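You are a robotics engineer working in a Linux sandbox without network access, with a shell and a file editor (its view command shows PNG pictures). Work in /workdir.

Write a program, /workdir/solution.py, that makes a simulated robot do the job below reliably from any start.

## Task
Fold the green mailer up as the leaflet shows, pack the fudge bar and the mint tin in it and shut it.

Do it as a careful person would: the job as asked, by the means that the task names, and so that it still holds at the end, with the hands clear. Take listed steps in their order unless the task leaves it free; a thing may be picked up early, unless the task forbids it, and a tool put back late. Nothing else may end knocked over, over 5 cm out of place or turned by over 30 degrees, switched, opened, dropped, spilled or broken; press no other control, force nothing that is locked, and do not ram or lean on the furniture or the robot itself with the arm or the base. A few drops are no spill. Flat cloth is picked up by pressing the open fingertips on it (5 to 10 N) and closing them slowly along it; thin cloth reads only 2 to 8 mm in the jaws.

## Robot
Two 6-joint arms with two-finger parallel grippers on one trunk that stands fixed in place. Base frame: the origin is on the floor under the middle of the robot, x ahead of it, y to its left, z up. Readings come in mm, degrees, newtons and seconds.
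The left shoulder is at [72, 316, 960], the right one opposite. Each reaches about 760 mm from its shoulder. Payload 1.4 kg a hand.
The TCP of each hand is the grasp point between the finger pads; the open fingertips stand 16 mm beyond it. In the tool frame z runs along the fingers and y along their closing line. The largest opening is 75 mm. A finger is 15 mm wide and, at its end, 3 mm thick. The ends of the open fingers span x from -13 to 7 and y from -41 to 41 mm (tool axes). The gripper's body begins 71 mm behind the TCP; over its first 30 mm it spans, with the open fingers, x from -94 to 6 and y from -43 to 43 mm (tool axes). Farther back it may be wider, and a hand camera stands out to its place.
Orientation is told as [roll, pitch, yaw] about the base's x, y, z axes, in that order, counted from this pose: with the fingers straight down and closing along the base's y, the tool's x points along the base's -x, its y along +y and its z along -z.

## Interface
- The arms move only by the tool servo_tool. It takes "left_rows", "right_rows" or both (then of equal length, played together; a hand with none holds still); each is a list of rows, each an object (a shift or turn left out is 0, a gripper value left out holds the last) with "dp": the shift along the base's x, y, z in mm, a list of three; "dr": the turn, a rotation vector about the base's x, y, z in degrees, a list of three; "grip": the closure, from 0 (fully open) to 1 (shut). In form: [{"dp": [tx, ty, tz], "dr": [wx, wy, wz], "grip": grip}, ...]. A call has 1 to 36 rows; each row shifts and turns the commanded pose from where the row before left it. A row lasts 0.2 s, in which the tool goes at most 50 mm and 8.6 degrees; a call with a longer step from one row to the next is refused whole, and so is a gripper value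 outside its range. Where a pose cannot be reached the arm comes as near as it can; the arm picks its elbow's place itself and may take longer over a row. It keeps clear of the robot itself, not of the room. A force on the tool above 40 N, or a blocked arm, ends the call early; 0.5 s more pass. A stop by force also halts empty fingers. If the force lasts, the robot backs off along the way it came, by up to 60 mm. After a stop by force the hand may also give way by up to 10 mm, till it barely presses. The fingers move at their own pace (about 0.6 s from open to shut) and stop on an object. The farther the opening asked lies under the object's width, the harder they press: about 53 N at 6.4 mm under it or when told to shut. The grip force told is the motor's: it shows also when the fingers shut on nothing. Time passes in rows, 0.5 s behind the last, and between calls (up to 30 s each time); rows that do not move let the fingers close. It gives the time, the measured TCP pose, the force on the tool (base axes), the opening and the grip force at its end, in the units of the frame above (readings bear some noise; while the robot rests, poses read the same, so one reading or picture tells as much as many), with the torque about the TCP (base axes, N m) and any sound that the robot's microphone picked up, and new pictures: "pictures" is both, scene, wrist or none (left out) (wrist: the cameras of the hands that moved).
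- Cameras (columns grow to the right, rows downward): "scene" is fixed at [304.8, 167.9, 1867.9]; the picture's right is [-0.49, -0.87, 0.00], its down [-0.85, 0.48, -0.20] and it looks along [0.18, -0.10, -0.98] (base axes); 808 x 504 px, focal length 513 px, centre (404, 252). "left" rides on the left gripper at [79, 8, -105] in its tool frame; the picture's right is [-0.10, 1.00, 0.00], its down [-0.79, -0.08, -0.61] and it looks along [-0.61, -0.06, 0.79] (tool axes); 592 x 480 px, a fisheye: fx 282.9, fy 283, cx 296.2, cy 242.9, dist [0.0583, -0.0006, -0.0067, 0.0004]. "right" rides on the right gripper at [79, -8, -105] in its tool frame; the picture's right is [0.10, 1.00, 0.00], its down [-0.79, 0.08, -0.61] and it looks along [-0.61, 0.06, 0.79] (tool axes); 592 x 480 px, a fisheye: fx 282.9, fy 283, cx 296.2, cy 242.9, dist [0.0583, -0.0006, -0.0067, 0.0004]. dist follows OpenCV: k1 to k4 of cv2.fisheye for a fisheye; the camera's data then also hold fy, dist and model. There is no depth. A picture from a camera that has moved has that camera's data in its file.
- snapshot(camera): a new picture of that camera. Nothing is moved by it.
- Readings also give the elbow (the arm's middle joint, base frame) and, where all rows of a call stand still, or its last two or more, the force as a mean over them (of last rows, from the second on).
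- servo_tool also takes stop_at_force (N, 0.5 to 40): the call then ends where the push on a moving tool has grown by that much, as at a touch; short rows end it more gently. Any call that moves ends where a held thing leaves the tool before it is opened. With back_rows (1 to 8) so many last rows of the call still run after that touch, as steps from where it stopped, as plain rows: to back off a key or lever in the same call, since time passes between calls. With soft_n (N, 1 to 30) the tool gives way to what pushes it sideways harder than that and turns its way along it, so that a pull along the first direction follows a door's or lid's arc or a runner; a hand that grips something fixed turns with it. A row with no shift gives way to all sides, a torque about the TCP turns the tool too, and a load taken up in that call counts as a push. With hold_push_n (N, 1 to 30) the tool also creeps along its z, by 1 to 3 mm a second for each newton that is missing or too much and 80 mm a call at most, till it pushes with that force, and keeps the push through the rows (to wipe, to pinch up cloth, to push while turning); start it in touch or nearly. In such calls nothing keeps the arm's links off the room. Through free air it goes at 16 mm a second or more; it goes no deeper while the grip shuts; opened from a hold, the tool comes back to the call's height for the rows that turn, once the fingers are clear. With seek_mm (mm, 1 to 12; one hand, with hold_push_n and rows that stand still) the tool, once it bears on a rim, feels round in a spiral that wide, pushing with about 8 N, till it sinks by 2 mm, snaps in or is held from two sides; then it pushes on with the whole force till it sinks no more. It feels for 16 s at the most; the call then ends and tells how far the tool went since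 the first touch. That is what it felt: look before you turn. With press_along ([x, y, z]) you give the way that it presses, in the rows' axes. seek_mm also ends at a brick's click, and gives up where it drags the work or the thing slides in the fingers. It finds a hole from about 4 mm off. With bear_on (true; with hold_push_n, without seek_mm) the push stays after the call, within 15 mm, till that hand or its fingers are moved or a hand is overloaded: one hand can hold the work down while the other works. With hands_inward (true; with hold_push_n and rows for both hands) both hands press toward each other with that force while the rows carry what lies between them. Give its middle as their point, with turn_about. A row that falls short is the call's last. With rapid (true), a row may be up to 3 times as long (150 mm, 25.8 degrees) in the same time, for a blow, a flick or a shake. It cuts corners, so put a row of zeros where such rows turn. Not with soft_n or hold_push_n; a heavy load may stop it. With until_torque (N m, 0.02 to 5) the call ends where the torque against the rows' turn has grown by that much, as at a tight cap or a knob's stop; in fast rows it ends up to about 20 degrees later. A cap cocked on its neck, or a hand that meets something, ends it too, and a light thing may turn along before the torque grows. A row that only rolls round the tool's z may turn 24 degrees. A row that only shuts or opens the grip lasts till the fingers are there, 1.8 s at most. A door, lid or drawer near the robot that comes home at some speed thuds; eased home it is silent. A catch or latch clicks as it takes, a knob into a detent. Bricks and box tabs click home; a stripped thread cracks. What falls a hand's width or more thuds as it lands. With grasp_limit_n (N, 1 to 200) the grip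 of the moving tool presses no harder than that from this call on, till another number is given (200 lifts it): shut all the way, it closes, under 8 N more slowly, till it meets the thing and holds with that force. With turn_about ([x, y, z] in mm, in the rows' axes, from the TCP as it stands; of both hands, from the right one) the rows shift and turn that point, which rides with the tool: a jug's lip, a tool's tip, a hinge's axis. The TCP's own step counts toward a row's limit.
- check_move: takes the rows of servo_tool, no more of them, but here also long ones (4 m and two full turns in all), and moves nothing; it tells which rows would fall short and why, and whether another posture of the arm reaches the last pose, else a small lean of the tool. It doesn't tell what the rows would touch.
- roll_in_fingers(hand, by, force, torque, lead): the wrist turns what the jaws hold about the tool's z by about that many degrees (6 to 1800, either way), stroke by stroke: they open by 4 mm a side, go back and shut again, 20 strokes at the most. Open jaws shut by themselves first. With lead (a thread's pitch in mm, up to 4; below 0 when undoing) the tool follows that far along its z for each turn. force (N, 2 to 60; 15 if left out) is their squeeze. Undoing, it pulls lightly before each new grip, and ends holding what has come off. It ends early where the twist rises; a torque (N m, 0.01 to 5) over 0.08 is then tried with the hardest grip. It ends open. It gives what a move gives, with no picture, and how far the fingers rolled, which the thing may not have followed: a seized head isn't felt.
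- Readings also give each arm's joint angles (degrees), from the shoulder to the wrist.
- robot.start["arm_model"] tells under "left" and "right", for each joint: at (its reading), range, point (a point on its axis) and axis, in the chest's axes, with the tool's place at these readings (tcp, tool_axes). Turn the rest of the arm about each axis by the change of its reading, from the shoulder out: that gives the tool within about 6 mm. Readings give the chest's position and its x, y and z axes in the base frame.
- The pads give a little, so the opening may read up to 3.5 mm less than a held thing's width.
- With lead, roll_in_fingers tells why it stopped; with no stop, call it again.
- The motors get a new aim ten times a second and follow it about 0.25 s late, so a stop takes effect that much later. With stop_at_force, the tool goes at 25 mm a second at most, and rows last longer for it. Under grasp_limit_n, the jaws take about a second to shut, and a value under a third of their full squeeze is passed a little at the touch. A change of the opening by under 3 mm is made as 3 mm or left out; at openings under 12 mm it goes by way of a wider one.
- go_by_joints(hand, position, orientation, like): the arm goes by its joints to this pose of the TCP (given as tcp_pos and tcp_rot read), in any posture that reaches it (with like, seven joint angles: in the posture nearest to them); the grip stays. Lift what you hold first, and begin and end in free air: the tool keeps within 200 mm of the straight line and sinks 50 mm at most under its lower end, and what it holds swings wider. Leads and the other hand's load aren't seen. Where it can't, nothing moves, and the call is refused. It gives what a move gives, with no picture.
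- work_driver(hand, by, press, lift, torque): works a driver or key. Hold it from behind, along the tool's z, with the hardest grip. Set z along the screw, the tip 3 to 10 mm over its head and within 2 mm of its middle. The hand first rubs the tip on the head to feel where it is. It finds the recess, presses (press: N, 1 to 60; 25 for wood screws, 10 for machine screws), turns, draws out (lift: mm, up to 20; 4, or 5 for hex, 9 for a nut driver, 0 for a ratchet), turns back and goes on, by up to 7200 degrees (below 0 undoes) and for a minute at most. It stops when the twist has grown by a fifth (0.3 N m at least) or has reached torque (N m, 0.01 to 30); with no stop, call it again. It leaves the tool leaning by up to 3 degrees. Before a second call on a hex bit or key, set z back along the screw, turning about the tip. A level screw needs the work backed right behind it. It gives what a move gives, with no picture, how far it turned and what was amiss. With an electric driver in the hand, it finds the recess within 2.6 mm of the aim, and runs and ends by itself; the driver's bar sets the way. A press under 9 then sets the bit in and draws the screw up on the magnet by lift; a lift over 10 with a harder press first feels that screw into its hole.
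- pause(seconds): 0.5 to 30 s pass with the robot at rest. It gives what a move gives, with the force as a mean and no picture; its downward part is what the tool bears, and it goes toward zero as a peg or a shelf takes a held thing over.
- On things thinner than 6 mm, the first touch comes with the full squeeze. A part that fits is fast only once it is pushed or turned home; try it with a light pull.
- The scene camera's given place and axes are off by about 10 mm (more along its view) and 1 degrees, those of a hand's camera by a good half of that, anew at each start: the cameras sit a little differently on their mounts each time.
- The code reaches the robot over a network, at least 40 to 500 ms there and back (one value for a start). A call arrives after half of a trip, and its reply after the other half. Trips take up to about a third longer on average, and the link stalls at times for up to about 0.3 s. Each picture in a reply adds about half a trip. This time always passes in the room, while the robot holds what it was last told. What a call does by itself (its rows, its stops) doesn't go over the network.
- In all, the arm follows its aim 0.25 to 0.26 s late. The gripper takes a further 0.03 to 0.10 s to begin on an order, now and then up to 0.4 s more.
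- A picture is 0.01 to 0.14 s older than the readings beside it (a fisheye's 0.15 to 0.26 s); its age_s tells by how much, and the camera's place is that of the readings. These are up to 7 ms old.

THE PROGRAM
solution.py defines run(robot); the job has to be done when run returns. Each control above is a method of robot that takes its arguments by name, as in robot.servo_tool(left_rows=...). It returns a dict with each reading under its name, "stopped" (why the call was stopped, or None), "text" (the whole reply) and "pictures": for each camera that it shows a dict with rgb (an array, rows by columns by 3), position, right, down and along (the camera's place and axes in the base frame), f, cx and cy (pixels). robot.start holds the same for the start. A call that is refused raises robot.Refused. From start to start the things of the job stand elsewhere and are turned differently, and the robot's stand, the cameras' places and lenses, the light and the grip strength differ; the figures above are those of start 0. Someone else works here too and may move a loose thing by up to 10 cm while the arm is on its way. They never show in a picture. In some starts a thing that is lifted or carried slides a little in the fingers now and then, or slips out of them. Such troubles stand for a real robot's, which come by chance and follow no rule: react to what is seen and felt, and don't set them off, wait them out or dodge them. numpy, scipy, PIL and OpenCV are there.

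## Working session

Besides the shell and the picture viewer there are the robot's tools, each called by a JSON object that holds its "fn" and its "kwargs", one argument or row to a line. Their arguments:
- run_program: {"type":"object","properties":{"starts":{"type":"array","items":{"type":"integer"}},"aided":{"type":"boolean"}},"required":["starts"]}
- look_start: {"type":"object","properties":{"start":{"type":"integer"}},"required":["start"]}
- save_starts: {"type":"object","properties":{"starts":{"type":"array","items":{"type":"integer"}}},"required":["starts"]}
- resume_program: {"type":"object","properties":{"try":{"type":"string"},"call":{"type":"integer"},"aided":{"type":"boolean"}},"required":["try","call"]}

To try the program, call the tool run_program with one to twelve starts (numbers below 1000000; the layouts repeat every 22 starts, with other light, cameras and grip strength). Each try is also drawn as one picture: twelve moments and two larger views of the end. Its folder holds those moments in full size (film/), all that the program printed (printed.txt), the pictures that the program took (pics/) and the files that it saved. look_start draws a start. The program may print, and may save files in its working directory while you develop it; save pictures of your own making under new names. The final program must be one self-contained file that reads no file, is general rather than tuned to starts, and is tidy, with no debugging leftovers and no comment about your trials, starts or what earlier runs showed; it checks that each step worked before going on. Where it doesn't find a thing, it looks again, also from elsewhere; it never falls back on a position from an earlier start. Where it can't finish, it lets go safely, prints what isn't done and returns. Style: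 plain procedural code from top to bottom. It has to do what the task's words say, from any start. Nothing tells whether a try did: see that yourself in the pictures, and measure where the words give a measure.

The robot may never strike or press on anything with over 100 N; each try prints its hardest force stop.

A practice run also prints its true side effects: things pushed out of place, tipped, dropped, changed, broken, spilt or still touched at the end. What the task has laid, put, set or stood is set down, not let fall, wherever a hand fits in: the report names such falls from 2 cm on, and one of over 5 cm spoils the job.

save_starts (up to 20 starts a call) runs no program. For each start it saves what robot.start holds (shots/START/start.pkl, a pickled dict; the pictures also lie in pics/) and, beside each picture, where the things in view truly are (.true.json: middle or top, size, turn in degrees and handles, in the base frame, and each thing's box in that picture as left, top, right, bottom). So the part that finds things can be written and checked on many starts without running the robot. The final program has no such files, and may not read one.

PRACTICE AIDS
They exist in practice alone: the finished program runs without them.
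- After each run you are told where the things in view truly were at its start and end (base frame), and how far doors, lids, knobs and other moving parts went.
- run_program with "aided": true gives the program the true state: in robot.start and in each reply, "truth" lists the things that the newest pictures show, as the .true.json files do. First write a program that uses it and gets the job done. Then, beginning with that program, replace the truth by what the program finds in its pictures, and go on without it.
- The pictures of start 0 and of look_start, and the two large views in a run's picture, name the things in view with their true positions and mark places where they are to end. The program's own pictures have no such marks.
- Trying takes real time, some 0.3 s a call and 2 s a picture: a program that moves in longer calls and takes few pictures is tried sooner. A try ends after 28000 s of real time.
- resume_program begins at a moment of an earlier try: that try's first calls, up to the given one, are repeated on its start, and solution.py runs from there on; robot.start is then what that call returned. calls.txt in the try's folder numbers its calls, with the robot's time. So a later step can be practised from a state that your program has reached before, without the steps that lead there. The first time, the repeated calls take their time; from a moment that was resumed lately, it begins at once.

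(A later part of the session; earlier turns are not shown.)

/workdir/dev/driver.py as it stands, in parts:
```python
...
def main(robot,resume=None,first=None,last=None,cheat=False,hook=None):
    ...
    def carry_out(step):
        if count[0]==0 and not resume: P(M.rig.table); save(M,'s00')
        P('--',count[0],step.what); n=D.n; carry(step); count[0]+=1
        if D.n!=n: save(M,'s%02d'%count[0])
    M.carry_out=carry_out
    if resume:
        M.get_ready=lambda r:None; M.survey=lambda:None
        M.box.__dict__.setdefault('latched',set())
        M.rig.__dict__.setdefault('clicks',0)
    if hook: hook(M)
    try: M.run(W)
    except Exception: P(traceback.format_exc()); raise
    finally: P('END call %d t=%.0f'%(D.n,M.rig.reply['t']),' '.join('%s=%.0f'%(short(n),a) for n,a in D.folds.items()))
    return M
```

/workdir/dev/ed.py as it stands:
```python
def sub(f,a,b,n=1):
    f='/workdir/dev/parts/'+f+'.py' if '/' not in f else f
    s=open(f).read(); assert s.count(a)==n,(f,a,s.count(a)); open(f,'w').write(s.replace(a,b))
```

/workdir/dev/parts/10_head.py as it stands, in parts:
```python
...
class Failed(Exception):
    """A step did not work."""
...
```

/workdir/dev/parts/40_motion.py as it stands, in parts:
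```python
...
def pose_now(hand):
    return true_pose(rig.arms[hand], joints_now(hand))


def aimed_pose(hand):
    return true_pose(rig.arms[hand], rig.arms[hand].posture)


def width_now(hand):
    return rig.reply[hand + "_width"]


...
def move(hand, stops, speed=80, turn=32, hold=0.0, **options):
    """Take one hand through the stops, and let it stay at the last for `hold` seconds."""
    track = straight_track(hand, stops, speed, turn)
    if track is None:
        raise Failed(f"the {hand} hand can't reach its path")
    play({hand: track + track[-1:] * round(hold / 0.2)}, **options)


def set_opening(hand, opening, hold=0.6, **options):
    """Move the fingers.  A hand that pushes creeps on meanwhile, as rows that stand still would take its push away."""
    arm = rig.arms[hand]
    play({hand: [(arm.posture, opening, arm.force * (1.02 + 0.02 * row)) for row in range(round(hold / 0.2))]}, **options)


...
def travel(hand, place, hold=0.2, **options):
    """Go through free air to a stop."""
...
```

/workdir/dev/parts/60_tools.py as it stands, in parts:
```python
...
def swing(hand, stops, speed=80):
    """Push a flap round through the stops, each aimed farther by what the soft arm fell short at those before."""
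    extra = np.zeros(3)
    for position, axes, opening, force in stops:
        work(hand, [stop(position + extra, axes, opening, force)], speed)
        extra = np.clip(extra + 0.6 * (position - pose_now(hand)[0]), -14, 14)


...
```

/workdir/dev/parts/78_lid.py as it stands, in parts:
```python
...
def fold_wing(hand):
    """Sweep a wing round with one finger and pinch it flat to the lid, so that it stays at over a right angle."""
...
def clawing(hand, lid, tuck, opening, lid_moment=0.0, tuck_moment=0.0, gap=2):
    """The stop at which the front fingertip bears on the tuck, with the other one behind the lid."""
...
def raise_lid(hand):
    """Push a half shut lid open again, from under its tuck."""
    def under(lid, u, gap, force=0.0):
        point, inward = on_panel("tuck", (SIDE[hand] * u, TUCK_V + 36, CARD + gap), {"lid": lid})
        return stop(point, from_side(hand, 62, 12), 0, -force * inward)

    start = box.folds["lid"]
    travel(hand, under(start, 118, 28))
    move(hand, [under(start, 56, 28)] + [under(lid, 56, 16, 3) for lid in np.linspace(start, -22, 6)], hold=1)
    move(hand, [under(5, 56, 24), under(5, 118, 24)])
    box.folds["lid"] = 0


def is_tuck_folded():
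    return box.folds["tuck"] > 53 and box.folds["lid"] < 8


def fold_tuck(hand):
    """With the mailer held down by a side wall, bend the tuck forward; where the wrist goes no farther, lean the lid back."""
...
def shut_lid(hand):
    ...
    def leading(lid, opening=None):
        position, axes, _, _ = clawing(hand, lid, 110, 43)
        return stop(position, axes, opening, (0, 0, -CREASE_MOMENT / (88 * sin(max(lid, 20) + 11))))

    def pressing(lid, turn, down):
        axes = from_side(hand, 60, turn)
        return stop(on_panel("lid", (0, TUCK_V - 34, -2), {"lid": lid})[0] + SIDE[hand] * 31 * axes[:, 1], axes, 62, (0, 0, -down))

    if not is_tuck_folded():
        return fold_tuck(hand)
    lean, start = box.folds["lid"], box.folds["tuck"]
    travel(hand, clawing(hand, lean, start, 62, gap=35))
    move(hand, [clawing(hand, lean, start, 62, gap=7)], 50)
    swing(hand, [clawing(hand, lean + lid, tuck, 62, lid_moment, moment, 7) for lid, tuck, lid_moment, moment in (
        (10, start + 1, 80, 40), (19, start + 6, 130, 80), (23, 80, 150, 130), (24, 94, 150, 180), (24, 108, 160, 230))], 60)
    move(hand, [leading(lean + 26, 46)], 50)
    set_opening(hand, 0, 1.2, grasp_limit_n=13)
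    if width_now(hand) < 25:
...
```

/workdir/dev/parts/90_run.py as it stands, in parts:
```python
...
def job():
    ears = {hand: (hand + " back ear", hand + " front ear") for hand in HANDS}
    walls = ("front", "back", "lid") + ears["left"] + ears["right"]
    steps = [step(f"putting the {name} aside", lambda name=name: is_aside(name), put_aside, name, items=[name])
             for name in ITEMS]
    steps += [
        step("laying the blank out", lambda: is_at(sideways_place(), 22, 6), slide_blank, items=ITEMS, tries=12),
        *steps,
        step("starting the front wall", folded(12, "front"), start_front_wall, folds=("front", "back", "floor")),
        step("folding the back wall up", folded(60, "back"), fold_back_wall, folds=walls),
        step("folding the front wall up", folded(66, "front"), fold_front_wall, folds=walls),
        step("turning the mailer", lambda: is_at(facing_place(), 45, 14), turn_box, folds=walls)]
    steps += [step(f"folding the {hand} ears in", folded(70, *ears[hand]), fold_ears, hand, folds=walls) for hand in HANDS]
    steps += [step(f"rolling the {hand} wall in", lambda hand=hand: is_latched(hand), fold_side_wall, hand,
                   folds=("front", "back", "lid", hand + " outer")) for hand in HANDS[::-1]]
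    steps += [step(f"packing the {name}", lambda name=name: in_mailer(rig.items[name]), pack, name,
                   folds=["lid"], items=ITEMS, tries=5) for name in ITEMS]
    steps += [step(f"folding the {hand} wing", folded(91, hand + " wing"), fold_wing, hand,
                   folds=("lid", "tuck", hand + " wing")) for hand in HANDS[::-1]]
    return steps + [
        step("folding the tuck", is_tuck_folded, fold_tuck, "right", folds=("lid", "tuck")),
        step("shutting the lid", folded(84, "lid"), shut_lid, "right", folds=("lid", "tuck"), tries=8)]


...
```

```bash
cd /workdir && cat dev/parts/10_head.py dev/parts/20_mailer.py dev/parts/30_arms.py dev/parts/40_motion.py
```

```text
"""Fold the green mailer, pack the fudge bar and the mint tin in it, and shut it.

Lengths are in mm, angles in degrees.  The work frame is the robot's base frame with z = 0 on the table.
The mailer's frame lies in the middle of its floor: u to the right, v toward the lid, z up.
A hand's pose is (position of the point between its fingertips, tool axes).
"""
import re
from contextlib import suppress
from types import SimpleNamespace

import cv2
import numpy as np
from scipy.ndimage import map_coordinates
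from scipy.optimize import least_squares
from scipy.sparse.csgraph import dijkstra

TABLE_HEIGHT = 740.0
HANDS = ("left", "right")
SIDE = {"left": -1, "right": 1}
OTHER = {"left": "right", "right": "left"}
JOINTS = [0, 1, 3, 4, 5, 6]
TIP = 16.0
OPEN = 75.0
STIFFNESS = np.array([80.0, 80.0, 80.0, 40.0, 15.0, 15.0])

rig = SimpleNamespace()
box = SimpleNamespace()


class Failed(Exception):
    """A step did not work."""


# ---------------------------------------------------------------- geometry

def vec(*values):
    return np.array(values, float)


def sin(angle):
    return np.sin(np.radians(angle))


def cos(angle):
    return np.cos(np.radians(angle))


def unit(v):
    return np.asarray(v, float) / np.linalg.norm(v)


def wrap(angle):
    return (angle + 180) % 360 - 180


def rotation(rotvec):
    return cv2.Rodrigues(np.radians(np.asarray(rotvec, float)))[0]


def rotvec(matrix):
    return np.degrees(cv2.Rodrigues(matrix)[0].ravel())


def yawed(angle):
    return rotation([0, 0, angle])


def squared_up(matrix):
    u, _, v = np.linalg.svd(matrix)
    return u @ v


def tool_axes(heading, lean=0.0, back=0.0):
    """Fingers down, with the hand's bulge toward `heading`.  The wrist then leans away from the bulge by `back`,
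    and to the right of it by `lean`."""
    return yawed(heading) @ rotation([lean, 0, 0]) @ rotation([0, -back, 0]) @ np.diag([-1.0, 1.0, -1.0])


def along_outline(corners, step):
    """Points along a closed polygon, and the direction of its edge at each."""
    points, directions = [], []
    for a, b in zip(corners, np.roll(corners, -1, axis=0)):
        count = int(np.ceil(np.linalg.norm(b - a) / step))
        points += [a + (b - a) * (i + 0.5) / count for i in range(count)]
        directions += [unit(b - a)] * count
    return np.array(points), np.array(directions)


# ---------------------------------------------------------------- the mailer's pattern

CARD = 3.0
FLOOR_U, FLOOR_V = 93.2, 56.5
EAR_U, WING_U = 90.0, 81.5
LID_V, TUCK_V = 119.5, 229.4
FRONT_EDGE, TUCK_EDGE, SIDE_EDGE = 119.7, 287.3, 225.0
WALL = 63.0


def make_panels():
    """name: parent, a point of its crease, the crease's axis, and its outline in the flat blank."""
    def panel(parent, pivot, axis, outline):
        outline = np.c_[np.array(outline, float), np.full(len(outline), CARD / 2)]
        rim, direction = along_outline(outline, 7.0)
        grid = np.mgrid[-228:229:12, -114:290:12].reshape(2, -1).T.astype(float)
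        flat = outline[:, :2].astype(np.float32)
        face = [(*p, CARD / 2) for p in grid if cv2.pointPolygonTest(flat, tuple(p), True) > 2]
        return SimpleNamespace(parent=parent, pivot=vec(*pivot, CARD / 2), axis=vec(*axis, 0), outline=outline,
                               rim=rim, direction=direction, face=np.array(face).reshape(-1, 3))

    def both_halves(half):
        return half + [(-u, v) for u, v in reversed(half)]

    panels = {
        "floor": panel(None, (0, FLOOR_V), (-1, 0), both_halves([(94.5, -57.8), (94.5, 57.8)])),
        "front": panel("floor", (0, -FLOOR_V), (-1, 0), both_halves([(91.3, -FRONT_EDGE), (91.3, -FLOOR_V)])),
        "back": panel("floor", (0, FLOOR_V), (1, 0), both_halves([(91.3, FLOOR_V), (91.3, 120.7)])),
        "lid": panel("back", (0, LID_V), (1, 0), both_halves([(83.5, LID_V), (83.5, 230.8)])),
        "tuck": panel("lid", (0, TUCK_V), (1, 0), both_halves(
            [(78.5, TUCK_V), (78.5, 266), (76.9, 274), (72.3, 281), (65.5, 285.6), (57.5, TUCK_EDGE)])),
    }
    ear = [(EAR_U, 60.5), (139, 60.5), (143.6, 65), (143.6, 103.5), (120, 116.4), (EAR_U, 116.4)]
    wing = [(WING_U, 123), (93, 125), (100, 128.5), (108, 134.5), (117.5, 144.5), (137, 169.6), (137, 204.6),
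            (WING_U, 222.4)]
    for side in HANDS:
        s = SIDE[side]
        for name, parent, crease, outline in (
                ("front ear", "front", EAR_U, [(u, -v) for u, v in ear]),
                ("back ear", "back", EAR_U, ear),
                ("wing", "lid", WING_U, wing),
                ("outer", "floor", FLOOR_U, [(FLOOR_U, -57.8), (157.8, -57.8), (157.8, 57.8), (FLOOR_U, 57.8)]),
                ("top", side + " outer", 156.3, [(156.3, -55), (164.5, -55), (164.5, 55), (156.3, 55)]),
                ("inner", side + " top", 163.2, [(163.2, -52.6), (SIDE_EDGE, -52.6), (SIDE_EDGE, 52.6), (163.2, 52.6)])):
            panels[f"{side} {name}"] = panel(parent, (s * crease, 0), (0, -s), [(s * u, v) for u, v in outline])
    return panels


PANELS = make_panels()


def panel_frames(place, folds):
    """For each panel, the (R, t) that takes its points in the flat blank to the work frame."""
    frames = {}
    for name, panel in PANELS.items():
        axes, origin = frames[panel.parent] if panel.parent else (yawed(place[2]), vec(place[0], place[1], 0))
        turn = rotation(panel.axis * folds[name])
        frames[name] = axes @ turn, origin + axes @ (panel.pivot - turn @ panel.pivot)
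    return frames


def mailer_points(place, folds, part="face"):
    frames = panel_frames(place, folds)
    return np.vstack([getattr(PANELS[name], part) @ axes.T + origin for name, (axes, origin) in frames.items()])


def on_box(u, v, z):
    return vec(box.place[0], box.place[1], 0) + yawed(box.place[2]) @ vec(u, v, z)


# ---------------------------------------------------------------- the arms

def load_arm(hand):
    """The arm's model, with balls round its links (centre, link, radius, radius against the trunk, finger side)."""
    start = rig.robot.start
    model = start["arm_model"][hand]
    chest = vec(*start["chest position"]) - vec(0, 0, TABLE_HEIGHT)
    arm = SimpleNamespace(zero=np.array(model["at"])[JOINTS], limits=np.array(model["range"])[JOINTS],
                          points=np.array(model["point"])[JOINTS] + chest,
                          axes=np.array([unit(model["axis"][j]) for j in JOINTS]),
                          tool=squared_up(np.array(model["tool_axes"]).T),
                          offsets=np.zeros(6), shift=np.zeros(3), tip_shift=np.zeros(3))
    tcp = chest + model["tcp"]
    arm.tip = tcp + TIP * arm.tool[:, 2]
    arm.aim = arm.zero.copy()
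    arm.opening = start[hand + "_width"]
    arm.force = np.zeros(3)
    arm.posture = arm.zero.copy()

    camera_y = -8 * SIDE[hand]
    in_tool = [((x, s * y, z), radius, radius + 6, s) for s in (-1, 1) for x, y, z, radius in (
        (0, 2, 8, 9), (-5, 3, -4, 11), (-3, 4, -16, 11), (-22, 4, -16, 11), (-2, 7, -32, 14), (-22, 7, -32, 14),
        (-42, 7, -32, 14), (-3, 10, -50, 16), (-25, 10, -50, 16), (-50, 10, -50, 16), (-85, 10, -50, 16))]
    in_tool += [((x, y, -75), 18, 30, 0) for x in (-85, -58, -30, -3) for y in (-35, 0, 35)]
    in_tool += [((-44, 0, z), 32, 42, 0) for z in (-100, -120, -140)] + [((-44, 0, -167), 36, 45, 0)]
    in_tool += [((-88, y, -100), 16, 25, 0) for y in (-15, 15)] + [((87, camera_y, -116), 20, 28, 0)]
    in_tool += [((x, camera_y * (x + 10) / 80, -118), 13, 18, 0) for x in range(-10, 71, 16)]
    balls = [(tcp + arm.tool @ centre, 5, *rest) for centre, *rest in in_tool]
    wrist = tcp + arm.tool @ vec(-44, 0, -167)
    _, shoulder, elbow, joint4, joint5, _ = arm.points
    forearm = unit(joint4 - elbow)
    above = np.cross(arm.axes[3], forearm)
    balls += [(wrist + (joint5 - wrist) * s, 3, 42, 48, 0) for s in (0.9, 1.6)]
    balls += [(joint4 + arm.axes[3] * s, 2, 48, 56, 0) for s in (-10, 10)]
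    balls += [(p, 2, 42, 45, 0) for p in np.linspace(elbow + 58 * above * np.sign(above[2]) + 45 * forearm, joint4, 8)]
    balls += [(p, 1, 42, 0, 0) for p in np.linspace(shoulder, elbow, 8)]
    arm.centres, arm.links, arm.radii, arm.trunk_radii, arm.fingers = (np.array(column) for column in zip(*balls))
    return arm


def link_frames(arm, joints):
    axes, origin, frames = np.eye(3), np.zeros(3), []
    for axis, point, angle in zip(arm.axes, arm.points, joints - arm.zero):
        turn = rotation(axis * angle)
        axes, origin = axes @ turn, origin + axes @ (point - turn @ point)
        frames.append((axes, origin))
    return frames


def model_pose(arm, joints):
    """Where the robot believes its hand to be at these joint readings."""
    axes, origin = link_frames(arm, joints)[-1]
    return axes @ arm.tip + origin, axes @ arm.tool


def true_pose(arm, joints):
    position, axes = model_pose(arm, joints + arm.offsets)
    return position + arm.shift + axes @ arm.tip_shift, axes


def tip_jacobian(arm, joints):
    frames = link_frames(arm, joints)
    tip = frames[-1][0] @ arm.tip + frames[-1][1]
    axes = np.array([f[0] @ axis for f, axis in zip(frames, arm.axes)])
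    points = np.array([f[0] @ point + f[1] for f, point in zip(frames, arm.points)])
    return tip, frames[-1][0] @ arm.tool, np.r_[np.cross(axes, tip - points).T, 150 * axes.T]


def solve_joints(arm, pose, seed):
    """The joint readings near `seed` at which the hand truly stands at `pose`, or None."""
    joints, target = seed + arm.offsets, pose[0] - arm.shift - pose[1] @ arm.tip_shift
    for _ in range(25):
        tip, axes, jacobian = tip_jacobian(arm, joints)
        error = np.r_[target - tip, 150 * np.radians(rotvec(pose[1] @ axes.T))]
        if np.abs(error).max() < 0.05:
            joints = joints - arm.offsets
            return joints if joint_margin(arm, joints) > 1 else None
        step = np.degrees(np.linalg.solve(jacobian.T @ jacobian + 20 * np.eye(6), jacobian.T @ error))
        joints = joints + step * min(1, 20 / np.abs(step).max())
    return None


def leaning_in(arm, joints, force):
    """The command at which the soft joints push with `force` on something that stops them at `joints`."""
    return joints + np.degrees(tip_jacobian(arm, joints)[2][:3].T @ force / 1000 / STIFFNESS)


def joint_margin(arm, joints):
    return np.minimum(joints - arm.limits[:, 0], arm.limits[:, 1] - joints).min()


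def posture(hand, pose):
    """The elbow-up joint readings for a pose, or None."""
    arm = rig.arms[hand]
    reach = pose[0] - arm.points[0]
    azimuth = np.degrees(np.arctan2(reach[1], reach[0]))
    roll = wrap(azimuth - np.degrees(np.arctan2(-pose[1][1, 0], -pose[1][0, 0])))
    return solve_joints(arm, pose, vec(SIDE[hand] * azimuth, 35, 90, 40, 80, SIDE[hand] * np.clip(roll, -100, 100)))


def arm_balls(hand, joints, opening):
    arm = rig.arms[hand]
    frames = link_frames(arm, joints)
    centres = arm.centres + np.outer(arm.fingers * opening / 2, arm.tool[:, 1])
    axes, origins = np.array([f[0] for f in frames]), np.array([f[1] for f in frames])
    return np.einsum("nij,nj->ni", axes[arm.links], centres) + origins[arm.links]


def least_distance(a, radii_a, b, radii_b):
    squares = (a * a).sum(1)[:, None] + (b * b).sum(1) - 2 * a @ b.T
    return (np.sqrt(np.maximum(squares, 0)) - radii_a[:, None] - radii_b).min(initial=1000)


def self_clearance(hand, joints, opening, other_joints=None):
    """How far the arm keeps from the trunk's plate and from the other arm."""
    arm, other = rig.arms[hand], rig.arms[OTHER[hand]]
    balls = arm_balls(hand, joints, opening)
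    outside = np.maximum(0, np.maximum(vec(-200, -500, 65) - balls, balls - vec(152, 500, 108)))
    others = arm_balls(OTHER[hand], other.aim if other_joints is None else other_joints, other.opening)
    return min((np.linalg.norm(outside, axis=1) - arm.trunk_radii).min(),
               least_distance(balls, arm.radii, others, other.radii))


def room_clearance(hand, joints, opening, obstacles):
    """How far the arm keeps from the table and from the given points."""
    arm = rig.arms[hand]
    balls = arm_balls(hand, joints + arm.offsets, opening) + arm.shift
    return min((balls[:, 2] - arm.radii).min(), least_distance(balls, arm.radii, obstacles, 0))


# ---------------------------------------------------------------- moving

def joints_now(hand):
    return np.array(rig.reply[hand + "_joint angles"])[JOINTS]


def pose_now(hand):
    return true_pose(rig.arms[hand], joints_now(hand))


def aimed_pose(hand):
    return true_pose(rig.arms[hand], rig.arms[hand].posture)


def width_now(hand):
    return rig.reply[hand + "_width"]


def stop(position, axes, opening=None, force=(0, 0, 0)):
    """A waypoint: the hand's pose, its opening, and the force that it puts on what it touches there."""
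    return position, axes, opening, np.array(force, float)


def send(tracks, **options):
    """Make one call, with a row for each entry of the hands' tracks."""
    rows, before = {}, {hand: dict(vars(rig.arms[hand])) for hand in tracks}
    for hand, track in tracks.items():
        arm = rig.arms[hand]
        rows[hand + "_rows"] = []
        for arm.posture, opening, arm.force in track:
            aim = leaning_in(arm, arm.posture, arm.force)
            (p0, r0), (p1, r1) = model_pose(arm, arm.aim), model_pose(arm, aim)
            row = {"dp": (p1 - p0 - TIP * (r1[:, 2] - r0[:, 2])).tolist(), "dr": rotvec(r1 @ r0.T).tolist()}
            if opening != arm.opening:
                row["grip"] = float(1 - opening / OPEN)
            rows[hand + "_rows"].append(row)
            arm.aim, arm.opening = aim, opening
    try:
        rig.reply = rig.robot.servo_tool(**rows, **options)
    except rig.robot.Refused as refusal:
        for hand in tracks:
            vars(rig.arms[hand]).update(before[hand])
        raise Failed(f"a move was refused: {refusal}") from None
    rig.clicks += "click" in rig.reply["text"]


def cut_short(hand, track):
    """Note that a hand has stopped at the track's first entry, and give the track with a lead back into it."""
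    arm = rig.arms[hand]
    joints, arm.opening, force = track[0]
    arm.aim = arm.posture = joints_now(hand)
    arm.force = np.zeros(3)
    return [(arm.aim + share * (joints - arm.aim), arm.opening, share * force) for share in np.arange(1, 6) / 6] + track


def play(tracks, resumptions=3, **options):
    """Take the hands along their tracks, lists of (posture, opening, force).  Where the robot stops because card
    has slid out from between open fingers, the hands go on."""
    count = max(len(track) for track in tracks.values())
    tracks = {hand: track + track[-1:] * (count - len(track)) for hand, track in tracks.items()}
    for first in range(0, count, 36):
        send({hand: track[first:first + 36] for hand, track in tracks.items()}, **options)
        stopped = rig.reply["stopped"]
        if stopped:
            row = re.search(r"row (\d+)", stopped)
            done = min(count, first + (int(row[1]) if row else 36))
            remains = {hand: cut_short(hand, tracks[hand][done - 1:] if hand in tracks else [(arm.posture, arm.opening, arm.force)])
                       for hand, arm in rig.arms.items()}
            loss = re.search(r"(left|right) hand.*held thing left", stopped)
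            if loss and rig.arms[loss[1]].opening > 0 and resumptions:
                return play(remains, resumptions - 1)
            raise Failed(f"a move was cut short: {stopped}")
        if "out of reach" in rig.reply["text"]:
            for hand, track in tracks.items():
                cut_short(hand, track[first:first + 36][-1:])
            raise Failed("a move was out of reach")


def straight_track(hand, stops, speed=80, turn=32, start=None):
    """The track through the stops in straight lines; None if it is out of reach."""
    arm = rig.arms[hand]
    joints, opening, force = start or (arm.posture, arm.opening, arm.force)
    (position, axes), track = true_pose(arm, joints), []
    for target, target_axes, target_opening, target_force in stops:
        target_opening = opening if target_opening is None else target_opening
        shift, swing = target - position, rotvec(target_axes @ axes.T)
        steps = int(np.ceil(max(np.linalg.norm(shift) / (0.2 * speed), np.linalg.norm(swing) / (0.2 * turn),
                                np.linalg.norm(target_force - force) / (0.05 * speed), 0.5)))
        for share in np.arange(1, steps + 1) / steps:
            joints = solve_joints(arm, (position + share * shift, rotation(share * swing) @ axes), joints)
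            if joints is None:
                return None
            track.append((joints, round(opening + share * (target_opening - opening), 1),
                          force + share * (target_force - force)))
        position, axes, opening, force = target, target_axes, target_opening, target_force
    return track


def move(hand, stops, speed=80, turn=32, hold=0.0, **options):
    """Take one hand through the stops, and let it stay at the last for `hold` seconds."""
    track = straight_track(hand, stops, speed, turn)
    if track is None:
        raise Failed(f"the {hand} hand can't reach its path")
    play({hand: track + track[-1:] * round(hold / 0.2)}, **options)


def set_opening(hand, opening, hold=0.6, **options):
    """Move the fingers.  A hand that pushes creeps on meanwhile, as rows that stand still would take its push away."""
    arm = rig.arms[hand]
    play({hand: [(arm.posture, opening, arm.force * (1.02 + 0.02 * row)) for row in range(round(hold / 0.2))]}, **options)


def joint_track(hand, postures, opening):
    """The track that goes by the joints from each of the postures to the next."""
    arm, track = rig.arms[hand], []
    for a, b in zip(postures, postures[1:]):
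        poses = [model_pose(arm, joints) for joints in np.linspace(a, b, 9)]
        rows = max(max(np.linalg.norm(p1 - p0) / 42, np.linalg.norm(rotvec(r1 @ r0.T)) / 8)
                   for (p0, r0), (p1, r1) in zip(poses, poses[1:]))
        track += list(np.linspace(a, b, int(8 * rows) + 2)[1:])
    return [(joints, arm.opening if i < len(track) // 3 else opening, np.zeros(3)) for i, joints in enumerate(track)]


def obstacle_points():
    points = [mailer_points(box.place, box.folds), mailer_points(box.place, box.folds, "rim"), rig.fixtures]
    points += [item_points(name, place) for name, place in rig.items.items()]
    points = np.vstack(points)
    return points[points[:, 2] > 5]


def route(hand, goal, opening):
    """A track to the posture `goal` that keeps clear of everything, or None."""
    arm, obstacles = rig.arms[hand], obstacle_points()
    widths = {opening, arm.opening}

    def clearance(joints):
        return min(min(room_clearance(hand, joints, w, obstacles), self_clearance(hand, joints, w) + 8) for w in widths)

    def is_clear(a, b):
        ends = [(nodes[i], room) for i, room in enumerate(room_at_ends) if i in (a, b)]
        return all(clearance(joints) >= min([14] + [room - 1 + 0.3 * np.abs(joints - end).max() for end, room in ends])
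                   for joints in np.linspace(nodes[a], nodes[b], int(np.abs(nodes[a] - nodes[b]).max() / 2.5) + 4)[1:-1])

    nodes, aside = [arm.posture, goal], vec(0, -SIDE[hand], 0)
    room_at_ends = [clearance(joints) for joints in nodes]
    for end in nodes[:2]:
        position, axes = true_pose(arm, end)
        places = [position - d * axes[:, 2] for d in (40, 100)] + [position + vec(0, 0, d) for d in (50, 120)]
        places += [vec(*position[:2], z) + d * aside + vec(x, 0, 0)
                   for z in (position[2] + 40, 200, 275) for d in (0, 110, 220) for x in (0, -80)]
        nodes += [solve_joints(arm, (place, axes), end) for place in places]
        nodes += [posture(hand, (place, tool_axes(0, 0, back))) for place in places[4:] for back in (0, 30) if place[2] > 190]
    nodes = np.array(nodes[:2] + [joints for joints in nodes[2:] if joints is not None and clearance(joints) > 14])
    costs, checked = np.linalg.norm((nodes[:, None] - nodes) * vec(1, 1, 1, 0.7, 0.7, 0.4), axis=2) + 4, set()
    for _ in range(400):
        before = dijkstra(costs, indices=0, return_predecessors=True)[1]
        if before[1] < 0:
            break
        way = [1]
        while way[0] != 0:
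            way.insert(0, before[way[0]])
        for a, b in zip(way, way[1:]):
            if (a, b) not in checked and not is_clear(a, b):
                costs[a, b] = costs[b, a] = 0
                break
            checked.add((a, b))
        else:
            return joint_track(hand, list(nodes[way]), opening)
    return None


def travel(hand, place, hold=0.2, **options):
    """Go through free air to a stop."""
    goal = posture(hand, place)
    track = None if goal is None else route(hand, goal, rig.arms[hand].opening if place[2] is None else place[2])
    if track is None:
        raise Failed(f"the {hand} hand finds no way to its place")
    play({hand: track + track[-1:] * round(hold / 0.2)}, **options)


def rest_pose(hand):
    return stop(vec(290, -330 * SIDE[hand], 190), tool_axes(0), 0)


def is_resting(hand):
    return np.linalg.norm(aimed_pose(hand)[0] - rest_pose(hand)[0]) < 0.2


def rest(hand):
    if not is_resting(hand):
        travel(hand, rest_pose(hand))


def let_go(hand):
    """Stop pushing and open the fingers round what they hold, setting an item down first."""
    arm, width = rig.arms[hand], width_now(hand)
    position, axes = pose_now(hand)
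    if arm.force.any():
        move(hand, [stop(position, axes)], hold=0.2)
    if arm.opening == 0 and width > 40 and axes[2, 2] < -0.6:
        with suppress(Failed):
            move(hand, [stop(vec(*position[:2], 9), axes)], 25, stop_at_force=10)
    if arm.opening < 40 and width > 1.5:
        set_opening(hand, float(np.clip(width + 8, 40, OPEN)))


def draw_back(hand):
    position, axes = pose_now(hand)
    for back, up in ((70, 50), (35, 70), (0, 90), (70, 0), (35, 0)):
        stops = [stop(position - b * axes[:, 2] + vec(0, 0, z), axes) for b, z in ((0, 0), (back, 0), (back, up))]
        if straight_track(hand, stops):
            return move(hand, stops, hold=0.2)


def take_bearings(hand):
    """In free air, tell the robot outright where the hand is to stand, as a stop may have changed its command."""
    arm = rig.arms[hand]
    joints = joints_now(hand)
    rig.reply = rig.robot.go_by_joints(hand=hand, position=list(rig.reply[hand + "_tcp_pos"]),
                                       orientation=list(rig.reply[hand + "_tcp_rot"]))
    arm.aim = arm.posture = joints
    arm.force = np.zeros(3)


def withdraw():
    """Take both hands off their work, the one that holds the mailer last, and back to their rests."""
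    busy = [hand for hand in HANDS if not is_resting(hand)]
    busy.sort(key=lambda hand: (1.2 < width_now(hand) < 5, -pose_now(hand)[0][2]))
    actions = [(action, hand) for hand in busy for action in (let_go, draw_back)]
    for action, hand in actions + [(action, hand) for action in (take_bearings, rest, rest) for hand in busy]:
        with suppress(Failed, rig.robot.Refused):
            action(hand)
```

```bash
cd /workdir && sed -n '/^def shut_lid/,/^# ---/p' runs/068_start22/program.py | sed -n 10,24p; sed -n '/^def clawing/,/^def /p' runs/068_start22/program.py | head -9; for s in 22 23 27 28 29; do echo $s; grep -E "shut_lid" runs/068_start$s/log.txt | sed -n 2,8p | sed 's/fudg.*//' | cut -d' ' -f4- ; done; sed -n '/^def shut_lid/,/^# ---/p' runs/075_start38/program.py | sed -n 12,20p
```

```text
    start = box.folds["tuck"]
    travel(hand, clawing(hand, 0, start, 62, gap=35))
    move(hand, [clawing(hand, 0, start, 62, gap=7)], 50)
    swing(hand, [clawing(hand, lid, tuck, 62, lid_moment, moment, 7) for lid, tuck, lid_moment, moment in (
        (4, start + 3, 90, 90), (6, 78, 130, 130), (8, 93, 130, 180), (10, 108, 160, 230))], 60)
    move(hand, [leading(12, 46)], 50)
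    set_opening(hand, 0, 1.2, grasp_limit_n=13)
    for lid in (30, 45, 56, 65):
        move(hand, [leading(lid)], 50)
    set_opening(hand, 62, 0.4)
    move(hand, [pressing(73, 15, 4)], 60)
    move(hand, [pressing(80, 0, 5), pressing(90, 0, 12)], 30, hold=1)
    move(hand, [pressing(90, 0, 0)])
    let_up(hand, 80)
def clawing(hand, lid, tuck, opening, lid_moment=0.0, tuck_moment=0.0, gap=2):
    """The stop at which the front fingertip bears on the tuck, with the other one behind the lid."""
    folds, crease_axis = {"lid": lid, "tuck": tuck}, yawed(box.place[2])[:, 0]
    point = on_panel("tuck", (SIDE[hand] * 5, TUCK_V + 40, -gap), folds)[0]
    levers = [np.cross(crease_axis, point - on_panel("lid", (0, v, 1.5), folds)[0]) for v in (LID_V, TUCK_V)]
    force = np.linalg.solve(levers + [crease_axis], vec(lid_moment, tuck_moment, 0))
    return front_finger(hand, point, from_side(hand, 66, max(-15, lid - 35)), opening, force)


22
@9,57,189 e4,2,-3 F1,1,2 w61.5/0 
@10,46,178 e5,1,-10 F0,-5,0 w61.5/0 L=6 T=64 
@7,37,175 e5,2,-9 F2,-4,1 w61.5/0 L=8 T=71 
@8,33,166 e7,4,-8 F-0,2,2 w61.5/0 L=10 T=85 
@8,28,155 e9,3,-7 F1,2,5 w61.5/2 L=13 T=102 
@9,10,143 e4,-8,-6 F2,-6,5 w46.2/1 box419,2,-90 L=21 T=112 
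@8,8,142 e3,-11,-6 F1,-1,6 w36.8/8 box419,2,-91 T=115 
23
@6,57,188 e1,3,-3 F-0,3,2 w62.1/0 L=1 
@7,47,177 e2,4,-9 F-0,4,1 w62.1/0 L=7 T=68 B=91 
@5,35,174 e1,1,-10 F-0,3,2 w62.1/0 T=76 
@6,32,164 e2,4,-10 F1,-1,4 w62.1/1 L=9 T=90 
@6,30,155 e3,5,-7 F-0,0,4 w62.1/1 L=11 T=102 
@5,15,143 e-0,-4,-6 F3,0,8 w46.5/1 L=14 T=114 
@6,15,142 e1,-3,-6 F0,0,7 w42.9/10 
27
@6,56,189 e1,2,-2 F-0,3,0 w62.2/0 L=2 
@8,45,180 e3,2,-6 F-1,6,0 w62.2/0 L=7 T=69 
@4,36,174 e1,1,-8 F-0,3,1 w62.4/0 T=79 
@6,32,164 e2,2,-8 F-1,5,1 w62.4/0 B=91 L=9 T=93 
@6,31,158 e3,5,-3 F-1,1,4 w62.4/0 T=100 
@6,17,145 e1,-1,-4 F1,-5,5 w46.1/2 L=14 T=114 
@7,17,144 e2,-2,-4 F1,-1,5 w42.5/11 box406,4,-93 
28
@6,58,189 e1,2,-4 F1,4,0 w61.7/0 
@7,49,180 e2,4,-10 F-1,5,1 w61.7/0 L=7 T=63 
@6,38,176 e2,4,-8 F0,5,2 w61.7/0 L=9 T=71 mint416,-36,0,3,0 
@7,31,166 e3,5,-7 F-1,3,3 w61.9/0 L=11 T=88 
@7,28,156 e5,4,-5 F1,2,4 w61.9/1 L=14 T=102 
@5,12,144 e0,-6,-5 F1,-2,4 w46.6/1 box401,-2,-90 L=21 T=115 mint417,-36,0,3,0 
@5,9,141 e0,-10,-7 F0,-3,7 w38.0/13 box402,-2,-91 
29
@5,58,191 e0,4,0 F0,3,-0 w61.7/0 L=1 
@7,47,180 e2,4,-6 F0,4,3 w61.7/0 L=7 T=67 
@6,37,175 e2,3,-7 F2,3,4 w61.7/0 B=91 T=75 
@7,31,165 e4,4,-7 F0,2,2 w61.8/0 L=10 T=91 
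@7,30,157 e5,5,-3 F2,-3,4 w61.8/1 T=102 
@7,15,143 e2,-3,-5 F2,5,5 w45.8/12 L=14 T=115 mint422,-32,179,3,0 
@7,15,143 e2,-3,-5 F1,-2,5 w45.7/12 
        return fold_tuck(hand)
    lean, start = box.folds["lid"], box.folds["tuck"]
    travel(hand, clawing(hand, lean, start, 62, gap=35))
    move(hand, [clawing(hand, lean, start, 62, gap=7)], 50)
    swing(hand, [clawing(hand, lean + lid, tuck, 62, lid_moment, moment, 7) for lid, tuck, lid_moment, moment in (
        (4, start + 3, 90, 90), (6, 78, 130, 130), (8, 93, 130, 180), (10, 108, 160, 230))], 60)
    move(hand, [leading(lean + 14, 46)], 50)
    set_opening(hand, 0, 1.2, grasp_limit_n=13)
    if width_now(hand) < 25:
```

```bash
cd /workdir && cat dev/parts/60_tools.py dev/parts/58_locate.py
```

```text
# ---------------------------------------------------------------- holding the mailer down, and lifting a flap

def elbow_room(hand, stops):
    """How much room a way through the stops leaves to the joints' limits and to the robot itself."""
    arm, first = rig.arms[hand], posture(hand, stops[0])
    track = None if first is None else straight_track(hand, stops, 250, 100, (first, stops[0][2], stops[0][3]))
    if track is None:
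        return -np.inf
    away = posture(OTHER[hand], rest_pose(OTHER[hand]))
    aims = [(leaning_in(arm, joints, force), opening) for joints, opening, force in track]
    return min(min(2 * joint_margin(arm, aim), self_clearance(hand, aim, opening, away)) for aim, opening in aims)


def roomy(hand, choices):
    """The first of these lists of stops that leaves enough room, or else the one that leaves the most."""
    return max(choices, key=lambda stops: min(elbow_room(hand, stops), 14))


def hold_stops(point, axes, force):
    point = point - vec(0, 0, min(axes[2] @ (x, y, 0) for x in (-5, 6) for y in (-3, 3)))
    return [stop(point + vec(0, 0, 25), axes, 0), stop(point, axes, 0), stop(point, axes, 0, (0, 0, -force))]


def hold_down(hand, stops):
    travel(hand, stops[0])
    move(hand, stops[1:], 50)


def let_up(hand, height=30):
    position, axes = aimed_pose(hand)
    move(hand, [stop(position, axes), stop(position + vec(0, 0, height), axes)], 100)


def grip_card(hand, force):
    set_opening(hand, 0, 1.2, grasp_limit_n=force)
    if not 1.2 < width_now(hand) < 9:
        raise Failed(f"the {hand} hand hasn't got the card")


def flap_frame(crease, outward, flip, back=0.0):
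    """Gives stops for the outer fingertip in the upright plane that runs from a point of a crease toward `outward`."""
    out = yawed(outward)[:, 0]

    def at(distance, height, tilt, opening, push=0.0, lift=0.0):
        axes = tool_axes(outward + 90 * flip, flip * tilt, back)
        point = vec(*crease[:2], height) + distance * out
        return stop(point + axes[:, 1] * flip * opening / 2, axes, opening, vec(0, 0, lift) - push * out)

    return at


def work(hand, stops, speed=80, turn=32, hold=0.0):
    """Take a hand through the stops; the other one, if it holds the mailer down, leans against its push."""
    track, other = straight_track(hand, stops, speed, turn), rig.arms[OTHER[hand]]
    if track is None:
        raise Failed(f"the {hand} hand can't reach its path")
    track += track[-1:] * round(hold / 0.2)
    bracing = [(other.posture, other.opening, vec(*-0.5 * force[:2], other.force[2])) for _, _, force in track]
    play({hand: track, OTHER[hand]: bracing} if other.force[2] < 0 else {hand: track})


def swing(hand, stops, speed=80):
    """Push a flap round through the stops, each aimed farther by what the soft arm fell short at those before."""
    extra = np.zeros(3)
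    for position, axes, opening, force in stops:
        work(hand, [stop(position + extra, axes, opening, force)], speed)
        extra = np.clip(extra + 0.6 * (position - pose_now(hand)[0]), -14, 14)


def bear_down(hand, force, hold=0.0):
    """Press with this force where the fingertips now stand."""
    move(hand, [stop(pose_now(hand)[0], aimed_pose(hand)[1], None, force)], 100, hold=hold)


def lift_stops(at, length, angle, push=10):
    """Set a fingertip against a flat flap's edge, carry the edge up by friction, and let it go."""
    stops = [at(length + 12, 25, 6, 40), at(length + 12, 0, 6, 40, 0, -3), at(length, 0, 6, 40, 4, -4),
             at(length, 0, 6, 40, push, -4)]
    for a in np.linspace(0, angle, 7)[1:]:
        stops.append(at(length * cos(a), length * sin(a) + 0.5, 6 - 0.85 * a, 40, push * cos(a) + 2 * sin(a), 2 * cos(a) - push * sin(a)))
    return stops + [stop(*stops[-1][:3]), at(length + 15, length * sin(angle), 10, 40)]


def lift_edge(hand, stops):
    travel(hand, stops[0])
    move(hand, stops[1:2], 60, hold=0.2)
    work(hand, stops[2:4], 40, hold=0.2)
    work(hand, stops[4:-2], 90, hold=1)
    work(hand, stops[-2:], 120)


def pushing(at, angle, radius, force=0.0, tilt=50, down=0.0):
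    """The stop at which shut fingers bear on the back of a flap that stands at `angle`."""
    return at(radius * cos(angle) + 4 * sin(angle), radius * sin(angle) - 3 * cos(angle) + 1.5, tilt, 0,
              force * sin(angle), force * cos(angle) - down)


# ---------------------------------------------------------------- finding the mailer and the items again

def overlap(views, maps, faces):
    return sum((silhouette(view, faces, 2) * image).sum() for view, image in zip(views, maps))


def fit_mailer(views, names, span):
    """The mailer's place, its folds with the named ones measured, and the share of its outline that fits.
    The hands' views are lined up with the mailer on the way."""
    folds, maps = dict(box.folds), [greenness(view, -1)[::2, ::2] for view in views]
    swaying = [view for view in views if view.name in HANDS]
    place = search_place(views, folds, box.place, span, span[0] // 6)
    place = fit_outline(views, lambda values: mailer_faces(values, folds), place, vec(10, 10, 4), "mailer", (15, 9, 6), swaying)[0]
    for name in names + names[:-1][::-1]:
        angles = box.folds[name] + np.arange(-144, 110, 6)
        least, most = {"ear": (-50, 125), "lid": (-26, 98), "floor": (-6, 12)}.get(name.split()[-1], (-6, 125))
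        angles = angles[(angles > least) & (angles < most)]
        folds[name] = max(angles, key=lambda angle: overlap(views, maps, mailer_faces(place, {**folds, name: angle}))
                          - len(PANELS[name].face) / 30 * abs(angle - box.folds[name]))
    values, share = fit_outline(views, lambda values: mailer_faces(values[:3], {**folds, **dict(zip(names, values[3:]))}),
                                np.r_[place, [folds[name] for name in names]], np.r_[10, 10, 4, [3] * len(names)],
                                "mailer", (7, 4, 3), swaying)
    folds.update({name: np.clip(angle, folds[name] - 5, folds[name] + 5) for name, angle in zip(names, values[3:])})
    return values[:3], folds, share


def looks():
    """Ever more views of the table: first with the hands at rest, then from other places."""
    for hand in HANDS:
        rest(hand)
    views = take_views("scene", *HANDS)
    yield views
    for x, y, heading in ((330, 440, 25), (340, 170, -20)):
        for hand in HANDS:
            travel(hand, stop(vec(x, -y * SIDE[hand], 215), tool_axes(-heading * SIDE[hand], 0, 12), 0), hold=0.4)
            views = views + take_views(hand)
            rest(hand)
        yield views


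def in_mailer(place):
    return box.folds["left outer"] > 60 and (np.abs((place - box.place) @ yawed(box.place[2]))[:2] < (85, 55)).all()


def past_walls(view):
    """The view without what the mailer's raised panels hide."""
    raised = [(np.maximum(rim, (-np.inf, -np.inf, 20)),) for rim, _, _ in mailer_faces(box.place, box.folds) if rim[:, 2].max() > 30]
    hidden = cv2.dilate(silhouette(view, raised), np.ones((3, 3))) if raised else 0
    return SimpleNamespace(**{**vars(view), "clear": view.clear * (1 - hidden)})


def fit_item(name, views):
    """An item's place on the table or in the mailer, or None if the views don't show it."""
    table, (length, width, height) = rig.table, ITEMS[name]
    views = [past_walls(view) for view in views]
    xs, ys = np.arange(table.near + 4, table.far, 4), np.arange(table.right + 8, table.left - 7, 4)
    grid = np.stack([*np.meshgrid(xs, ys, indexing="ij"), np.full((len(xs), len(ys)), height)], axis=-1)
    shown, seen = np.zeros((2, len(xs), len(ys)), np.float32)
    for view in views:
        pixels, sight = project(view, grid), grid - view.camera[0]
        weight = sample(view.clear, pixels) * (sight[..., 2] / np.linalg.norm(sight, axis=-1)) ** 2
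        shown += weight * sample(closed(view.colour[name] > 1, 5), pixels)
        seen += weight
    best = (0.5, None)
    for turn in range(-90, 90, 10):
        local = np.abs(np.mgrid[-68:69:4, -68:69:4].transpose(1, 2, 0) @ yawed(turn)[:2, :2])
        beyond = (local - vec(length, width) / 2).max(axis=2)
        inside, around = ([cv2.filter2D(image, -1, part / part.sum(), borderType=cv2.BORDER_CONSTANT) for image in (shown, seen)]
                          for part in (beyond < 0, (beyond > 6) & (beyond < 18)))
        scores = (inside[0] / (inside[1] + 0.05) - 2 * around[0] / (around[1] + 0.01))[3:-3, 3:-3]
        if scores.max() > best[0]:
            best = scores.max(), vec(*grid[3:-3, 3:-3].reshape(-1, 3)[scores.argmax(), :2], turn)
    if best[1] is None:
        return None
    floor = CARD if in_mailer(best[1]) else 0
    return fit_outline(views, lambda values: item_faces(name, values, floor), best[1], vec(4, 4, 4), name, (8, 5, 3))[0]


def locate(names=(), items=()):
    """Bring the mailer's place, the named folds and the named items up to date."""
    names = [name for name in names if not (box.latched and name in ("front", "back"))]
    for views in looks():
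        missing = ["mailer"]
        for span in ((30, 30, 10), (132, 132, 44)):
            lined_up = [SimpleNamespace(**vars(view)) for view in views]
            place, folds, share = fit_mailer(lined_up, names, span)
            if share > 0.6:
                box.place, box.folds = place, folds
                places = {name: fit_item(name, lined_up) for name in items}
                rig.items.update({name: place for name, place in places.items() if place is not None})
                missing = [name for name, place in places.items() if place is None]
                break
        if not missing:
            return
    raise Failed(f"the {missing[0]} doesn't show as it should")
```

```bash
cd /workdir && for d in runs/068_start{22,23,27,28,29,31,34} runs/066_start{3,8,13,24,40}; do echo -n "$d: "; grep -E "shut_lid" $d/log.txt | sed -n 8,15p | awk '{printf "%s %s | ", $5,$7}' | sed 's#/[0-9]*##g'; echo; done; grep -n "def get_ready" -A14 dev/parts/*.py | cut -d- -f3- | head -20; cat dev/ed.py
```

```text
runs/068_start22: e3,-11,-6 w36.8 | e2,-3,3 w36.2 | e0,-4,3 w34.8 | e-1,-3,4 w34.0 | e-0,-2,4 w33.0 | e2,-3,-1 w62.2 | e3,7,2 w62.2 | e3,5,-6 w62.0 | 
runs/068_start23: e1,-3,-6 w42.9 | e-1,4,5 w41.1 | e-4,2,5 w39.3 | e-4,0,6 w39.0 | e-3,2,5 w37.8 | e-2,-1,0 w61.8 | e-0,9,1 w61.8 | e-2,10,-3 w61.8 | 
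runs/068_start27: e2,-2,-4 w42.5 | e0,4,6 w40.5 | e-1,2,7 w39.6 | e-1,2,7 w39.3 | e-2,1,8 w38.9 | e-2,-1,4 w61.9 | e0,10,8 w62.1 | e0,6,-3 w61.9 | 
runs/068_start28: e0,-10,-7 w38.0 | e-1,-2,3 w37.8 | e-3,-1,3 w37.2 | e-3,-0,4 w36.3 | e-3,-1,4 w35.9 | e-2,-0,2 w61.9 | e-0,9,2 w61.9 | e-2,11,-3 w61.9 | 
runs/068_start29: e2,-3,-5 w45.7 | e2,5,5 w45.4 | e-2,3,4 w42.5 | e-2,3,6 w42.0 | e-2,1,6 w41.6 | e-2,0,4 w61.6 | e-1,14,8 w61.7 | e-2,9,-2 w61.6 | 
runs/068_start31: e2,-9,-7 w42.5 | e1,-2,2 w41.8 | e-2,-2,4 w40.5 | e-1,-2,6 w40.3 | e-0,-1,6 w39.8 | e-1,-3,4 w61.9 | e1,8,7 w61.9 | e1,5,-3 w61.9 | 
runs/068_start34: e1,-8,-3 w35.3 | e-2,1,6 w34.4 | e-4,2,5 w33.3 | e-4,3,7 w32.8 | e-4,1,7 w32.5 | e-1,-0,0 w61.6 | e1,10,1 w61.6 | e0,10,-3 w61.6 | 
runs/066_start3: e3,-5,-7 w43.6 | e2,2,3 w42.6 | e-0,1,6 w40.9 | e-0,1,6 w40.9 | e-0,-0,6 w40.3 | e1,-3,2 w62.4 | e2,10,5 w62.4 | e2,8,-4 w62.4 | 
runs/066_start8: e1,-3,-3 w43.4 | e0,4,7 w41.5 | e-3,2,7 w39.4 | e-3,2,7 w38.6 | e-3,-0,7 w38.2 | e-1,-3,2 w62.2 | e1,9,5 w62.4 | e-1,11,-1 w62.2 | 
runs/066_start13: e2,-6,-8 w41.2 | e1,3,2 w41.2 | e-1,2,4 w40.7 | e-0,1,4 w40.7 | e0,1,4 w40.3 | e0,-1,2 w62.5 | e0,12,7 w62.5 | e2,8,-4 w62.5 | 
runs/066_start24: e2,-4,-8 w44.6 | e1,4,3 w44.6 | e-1,3,5 w43.9 | e-1,1,6 w43.2 | e-1,2,6 w42.5 | e-1,1,5 w61.6 | e-0,14,8 w61.9 | e1,6,-3 w61.6 | 
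runs/066_start40: e1,-3,-8 w47.5 | e1,5,3 w47.1 | e-3,3,4 w45.6 | e-3,2,6 w45.2 | e-3,1,8 w44.5 | e-3,-1,4 w62.3 | e-1,13,8 w62.3 | e-1,9,-3 w62.3 | 
dev/parts/55_calib.py:97:def get_ready(robot):
    rig.robot, rig.reply, rig.clicks = robot, robot.start, 0
    rig.arms = {hand: load_arm(hand) for hand in HANDS}
    for hand, arm in rig.arms.items():
        (position, axes), camera = true_pose(arm, arm.zero), given_camera(robot.start["pictures"][hand])
        arm.mount = arm.camera = (camera[0] - position) @ axes, axes.T @ camera[1]
    rig.scene_camera = given_camera(robot.start["pictures"]["scene"])
    rig.items = {}
    rig.fixtures = np.mgrid[620:621, -450:451:25, 20:321:25].reshape(3, -1).T.astype(float)
    box.folds = dict.fromkeys(PANELS, 0.0)
    box.place, box.latched = vec(400, 0, 0), set()


def calibrate(count):
    """Find the flat blank, and use it as a target for both hands' cameras.  Gives their views."""
def sub(f,a,b,n=1):
    f='/workdir/dev/parts/'+f+'.py' if '/' not in f else f
    s=open(f).read(); assert s.count(a)==n,(f,a,s.count(a)); open(f,'w').write(s.replace(a,b))
```

```bash
cd /workdir && python3 - <<'EOF'
import sys; sys.path.insert(0,'dev')
from ed import sub
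sub('78_lid','TUCK_V + 40, -gap), folds)[0]','TUCK_V + 38, -gap), folds)[0]')
sub('78_lid','''    """Push a half shut lid open again, from under its tuck."""''','''    """Push a half shut lid open again, from under its tuck.  Its crease is the softer for it."""''')
sub('78_lid','''    box.folds["lid"] = 0


def is_tuck''','''    box.folds["lid"], box.lid_give = 0, 25


def is_tuck''')
sub('55_calib','box.place, box.latched = vec(400, 0, 0), set()','box.place, box.latched, box.lid_give = vec(400, 0, 0), set(), 10')
old=open('dev/parts/78_lid.py').read()
a=old.index('    if not is_tuck_folded():\n        return fold_tuck(hand)'); b=old.index('    set_opening(hand, 62, 0.4)')
new='''    for side in HANDS:
        if box.folds[side + " wing"] < 86:
            return fold_wing(side)
    if not is_tuck_folded():
        return fold_tuck(hand)
    lean, start = box.folds["lid"], min(box.folds["tuck"], 66)
    travel(hand, clawing(hand, lean, start, 62, gap=35))
    move(hand, [clawing(hand, lean, start, 62, gap=7)], 50)
    swing(hand, [clawing(hand, lean + share * box.lid_give, tuck, 62, *moments, 7) for share, tuck, *moments in (
        (0.4, start + 2, 80, 60), (0.65, 74, 130, 110), (0.8, 84, 140, 150), (0.9, 95, 140, 185), (1, 108, 160, 230))], 60)
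    move(hand, [leading(lean + box.lid_give + 3, 46)], 50)
    set_opening(hand, 0, 1.2, grasp_limit_n=13)
    for lid in np.linspace(lean + box.lid_give + 16, 65, 5):
        if not 22 < width_now(hand) < 51 or np.linalg.norm(pose_now(hand)[0] - aimed_pose(hand)[0]) > 21:
            set_opening(hand, OPEN)
            move(hand, [clawing(hand, lean + 15, start, OPEN, gap=gap) for gap in (0, 60)], 60)
            box.folds["lid"] = lean + lid / 4
            raise Failed("the tuck has slipped from under the finger")
        move(hand, [leading(lid)], 50)
'''
open('dev/parts/78_lid.py','w').write(old[:a]+new+old[b:])
sub('90_run','''shut_lid, "right", folds=("lid", "tuck"), tries=8)]''','''shut_lid, "right",
             folds=("lid", "tuck", "left wing", "right wing"), tries=8)]''')
sub('/workdir/dev/driver.py',"        M.rig.__dict__.setdefault('clicks',0)\n","        M.rig.__dict__.setdefault('clicks',0)\n        M.box.__dict__.setdefault('lid_give',10)\n")
EOF
```

```text
(no output)
```

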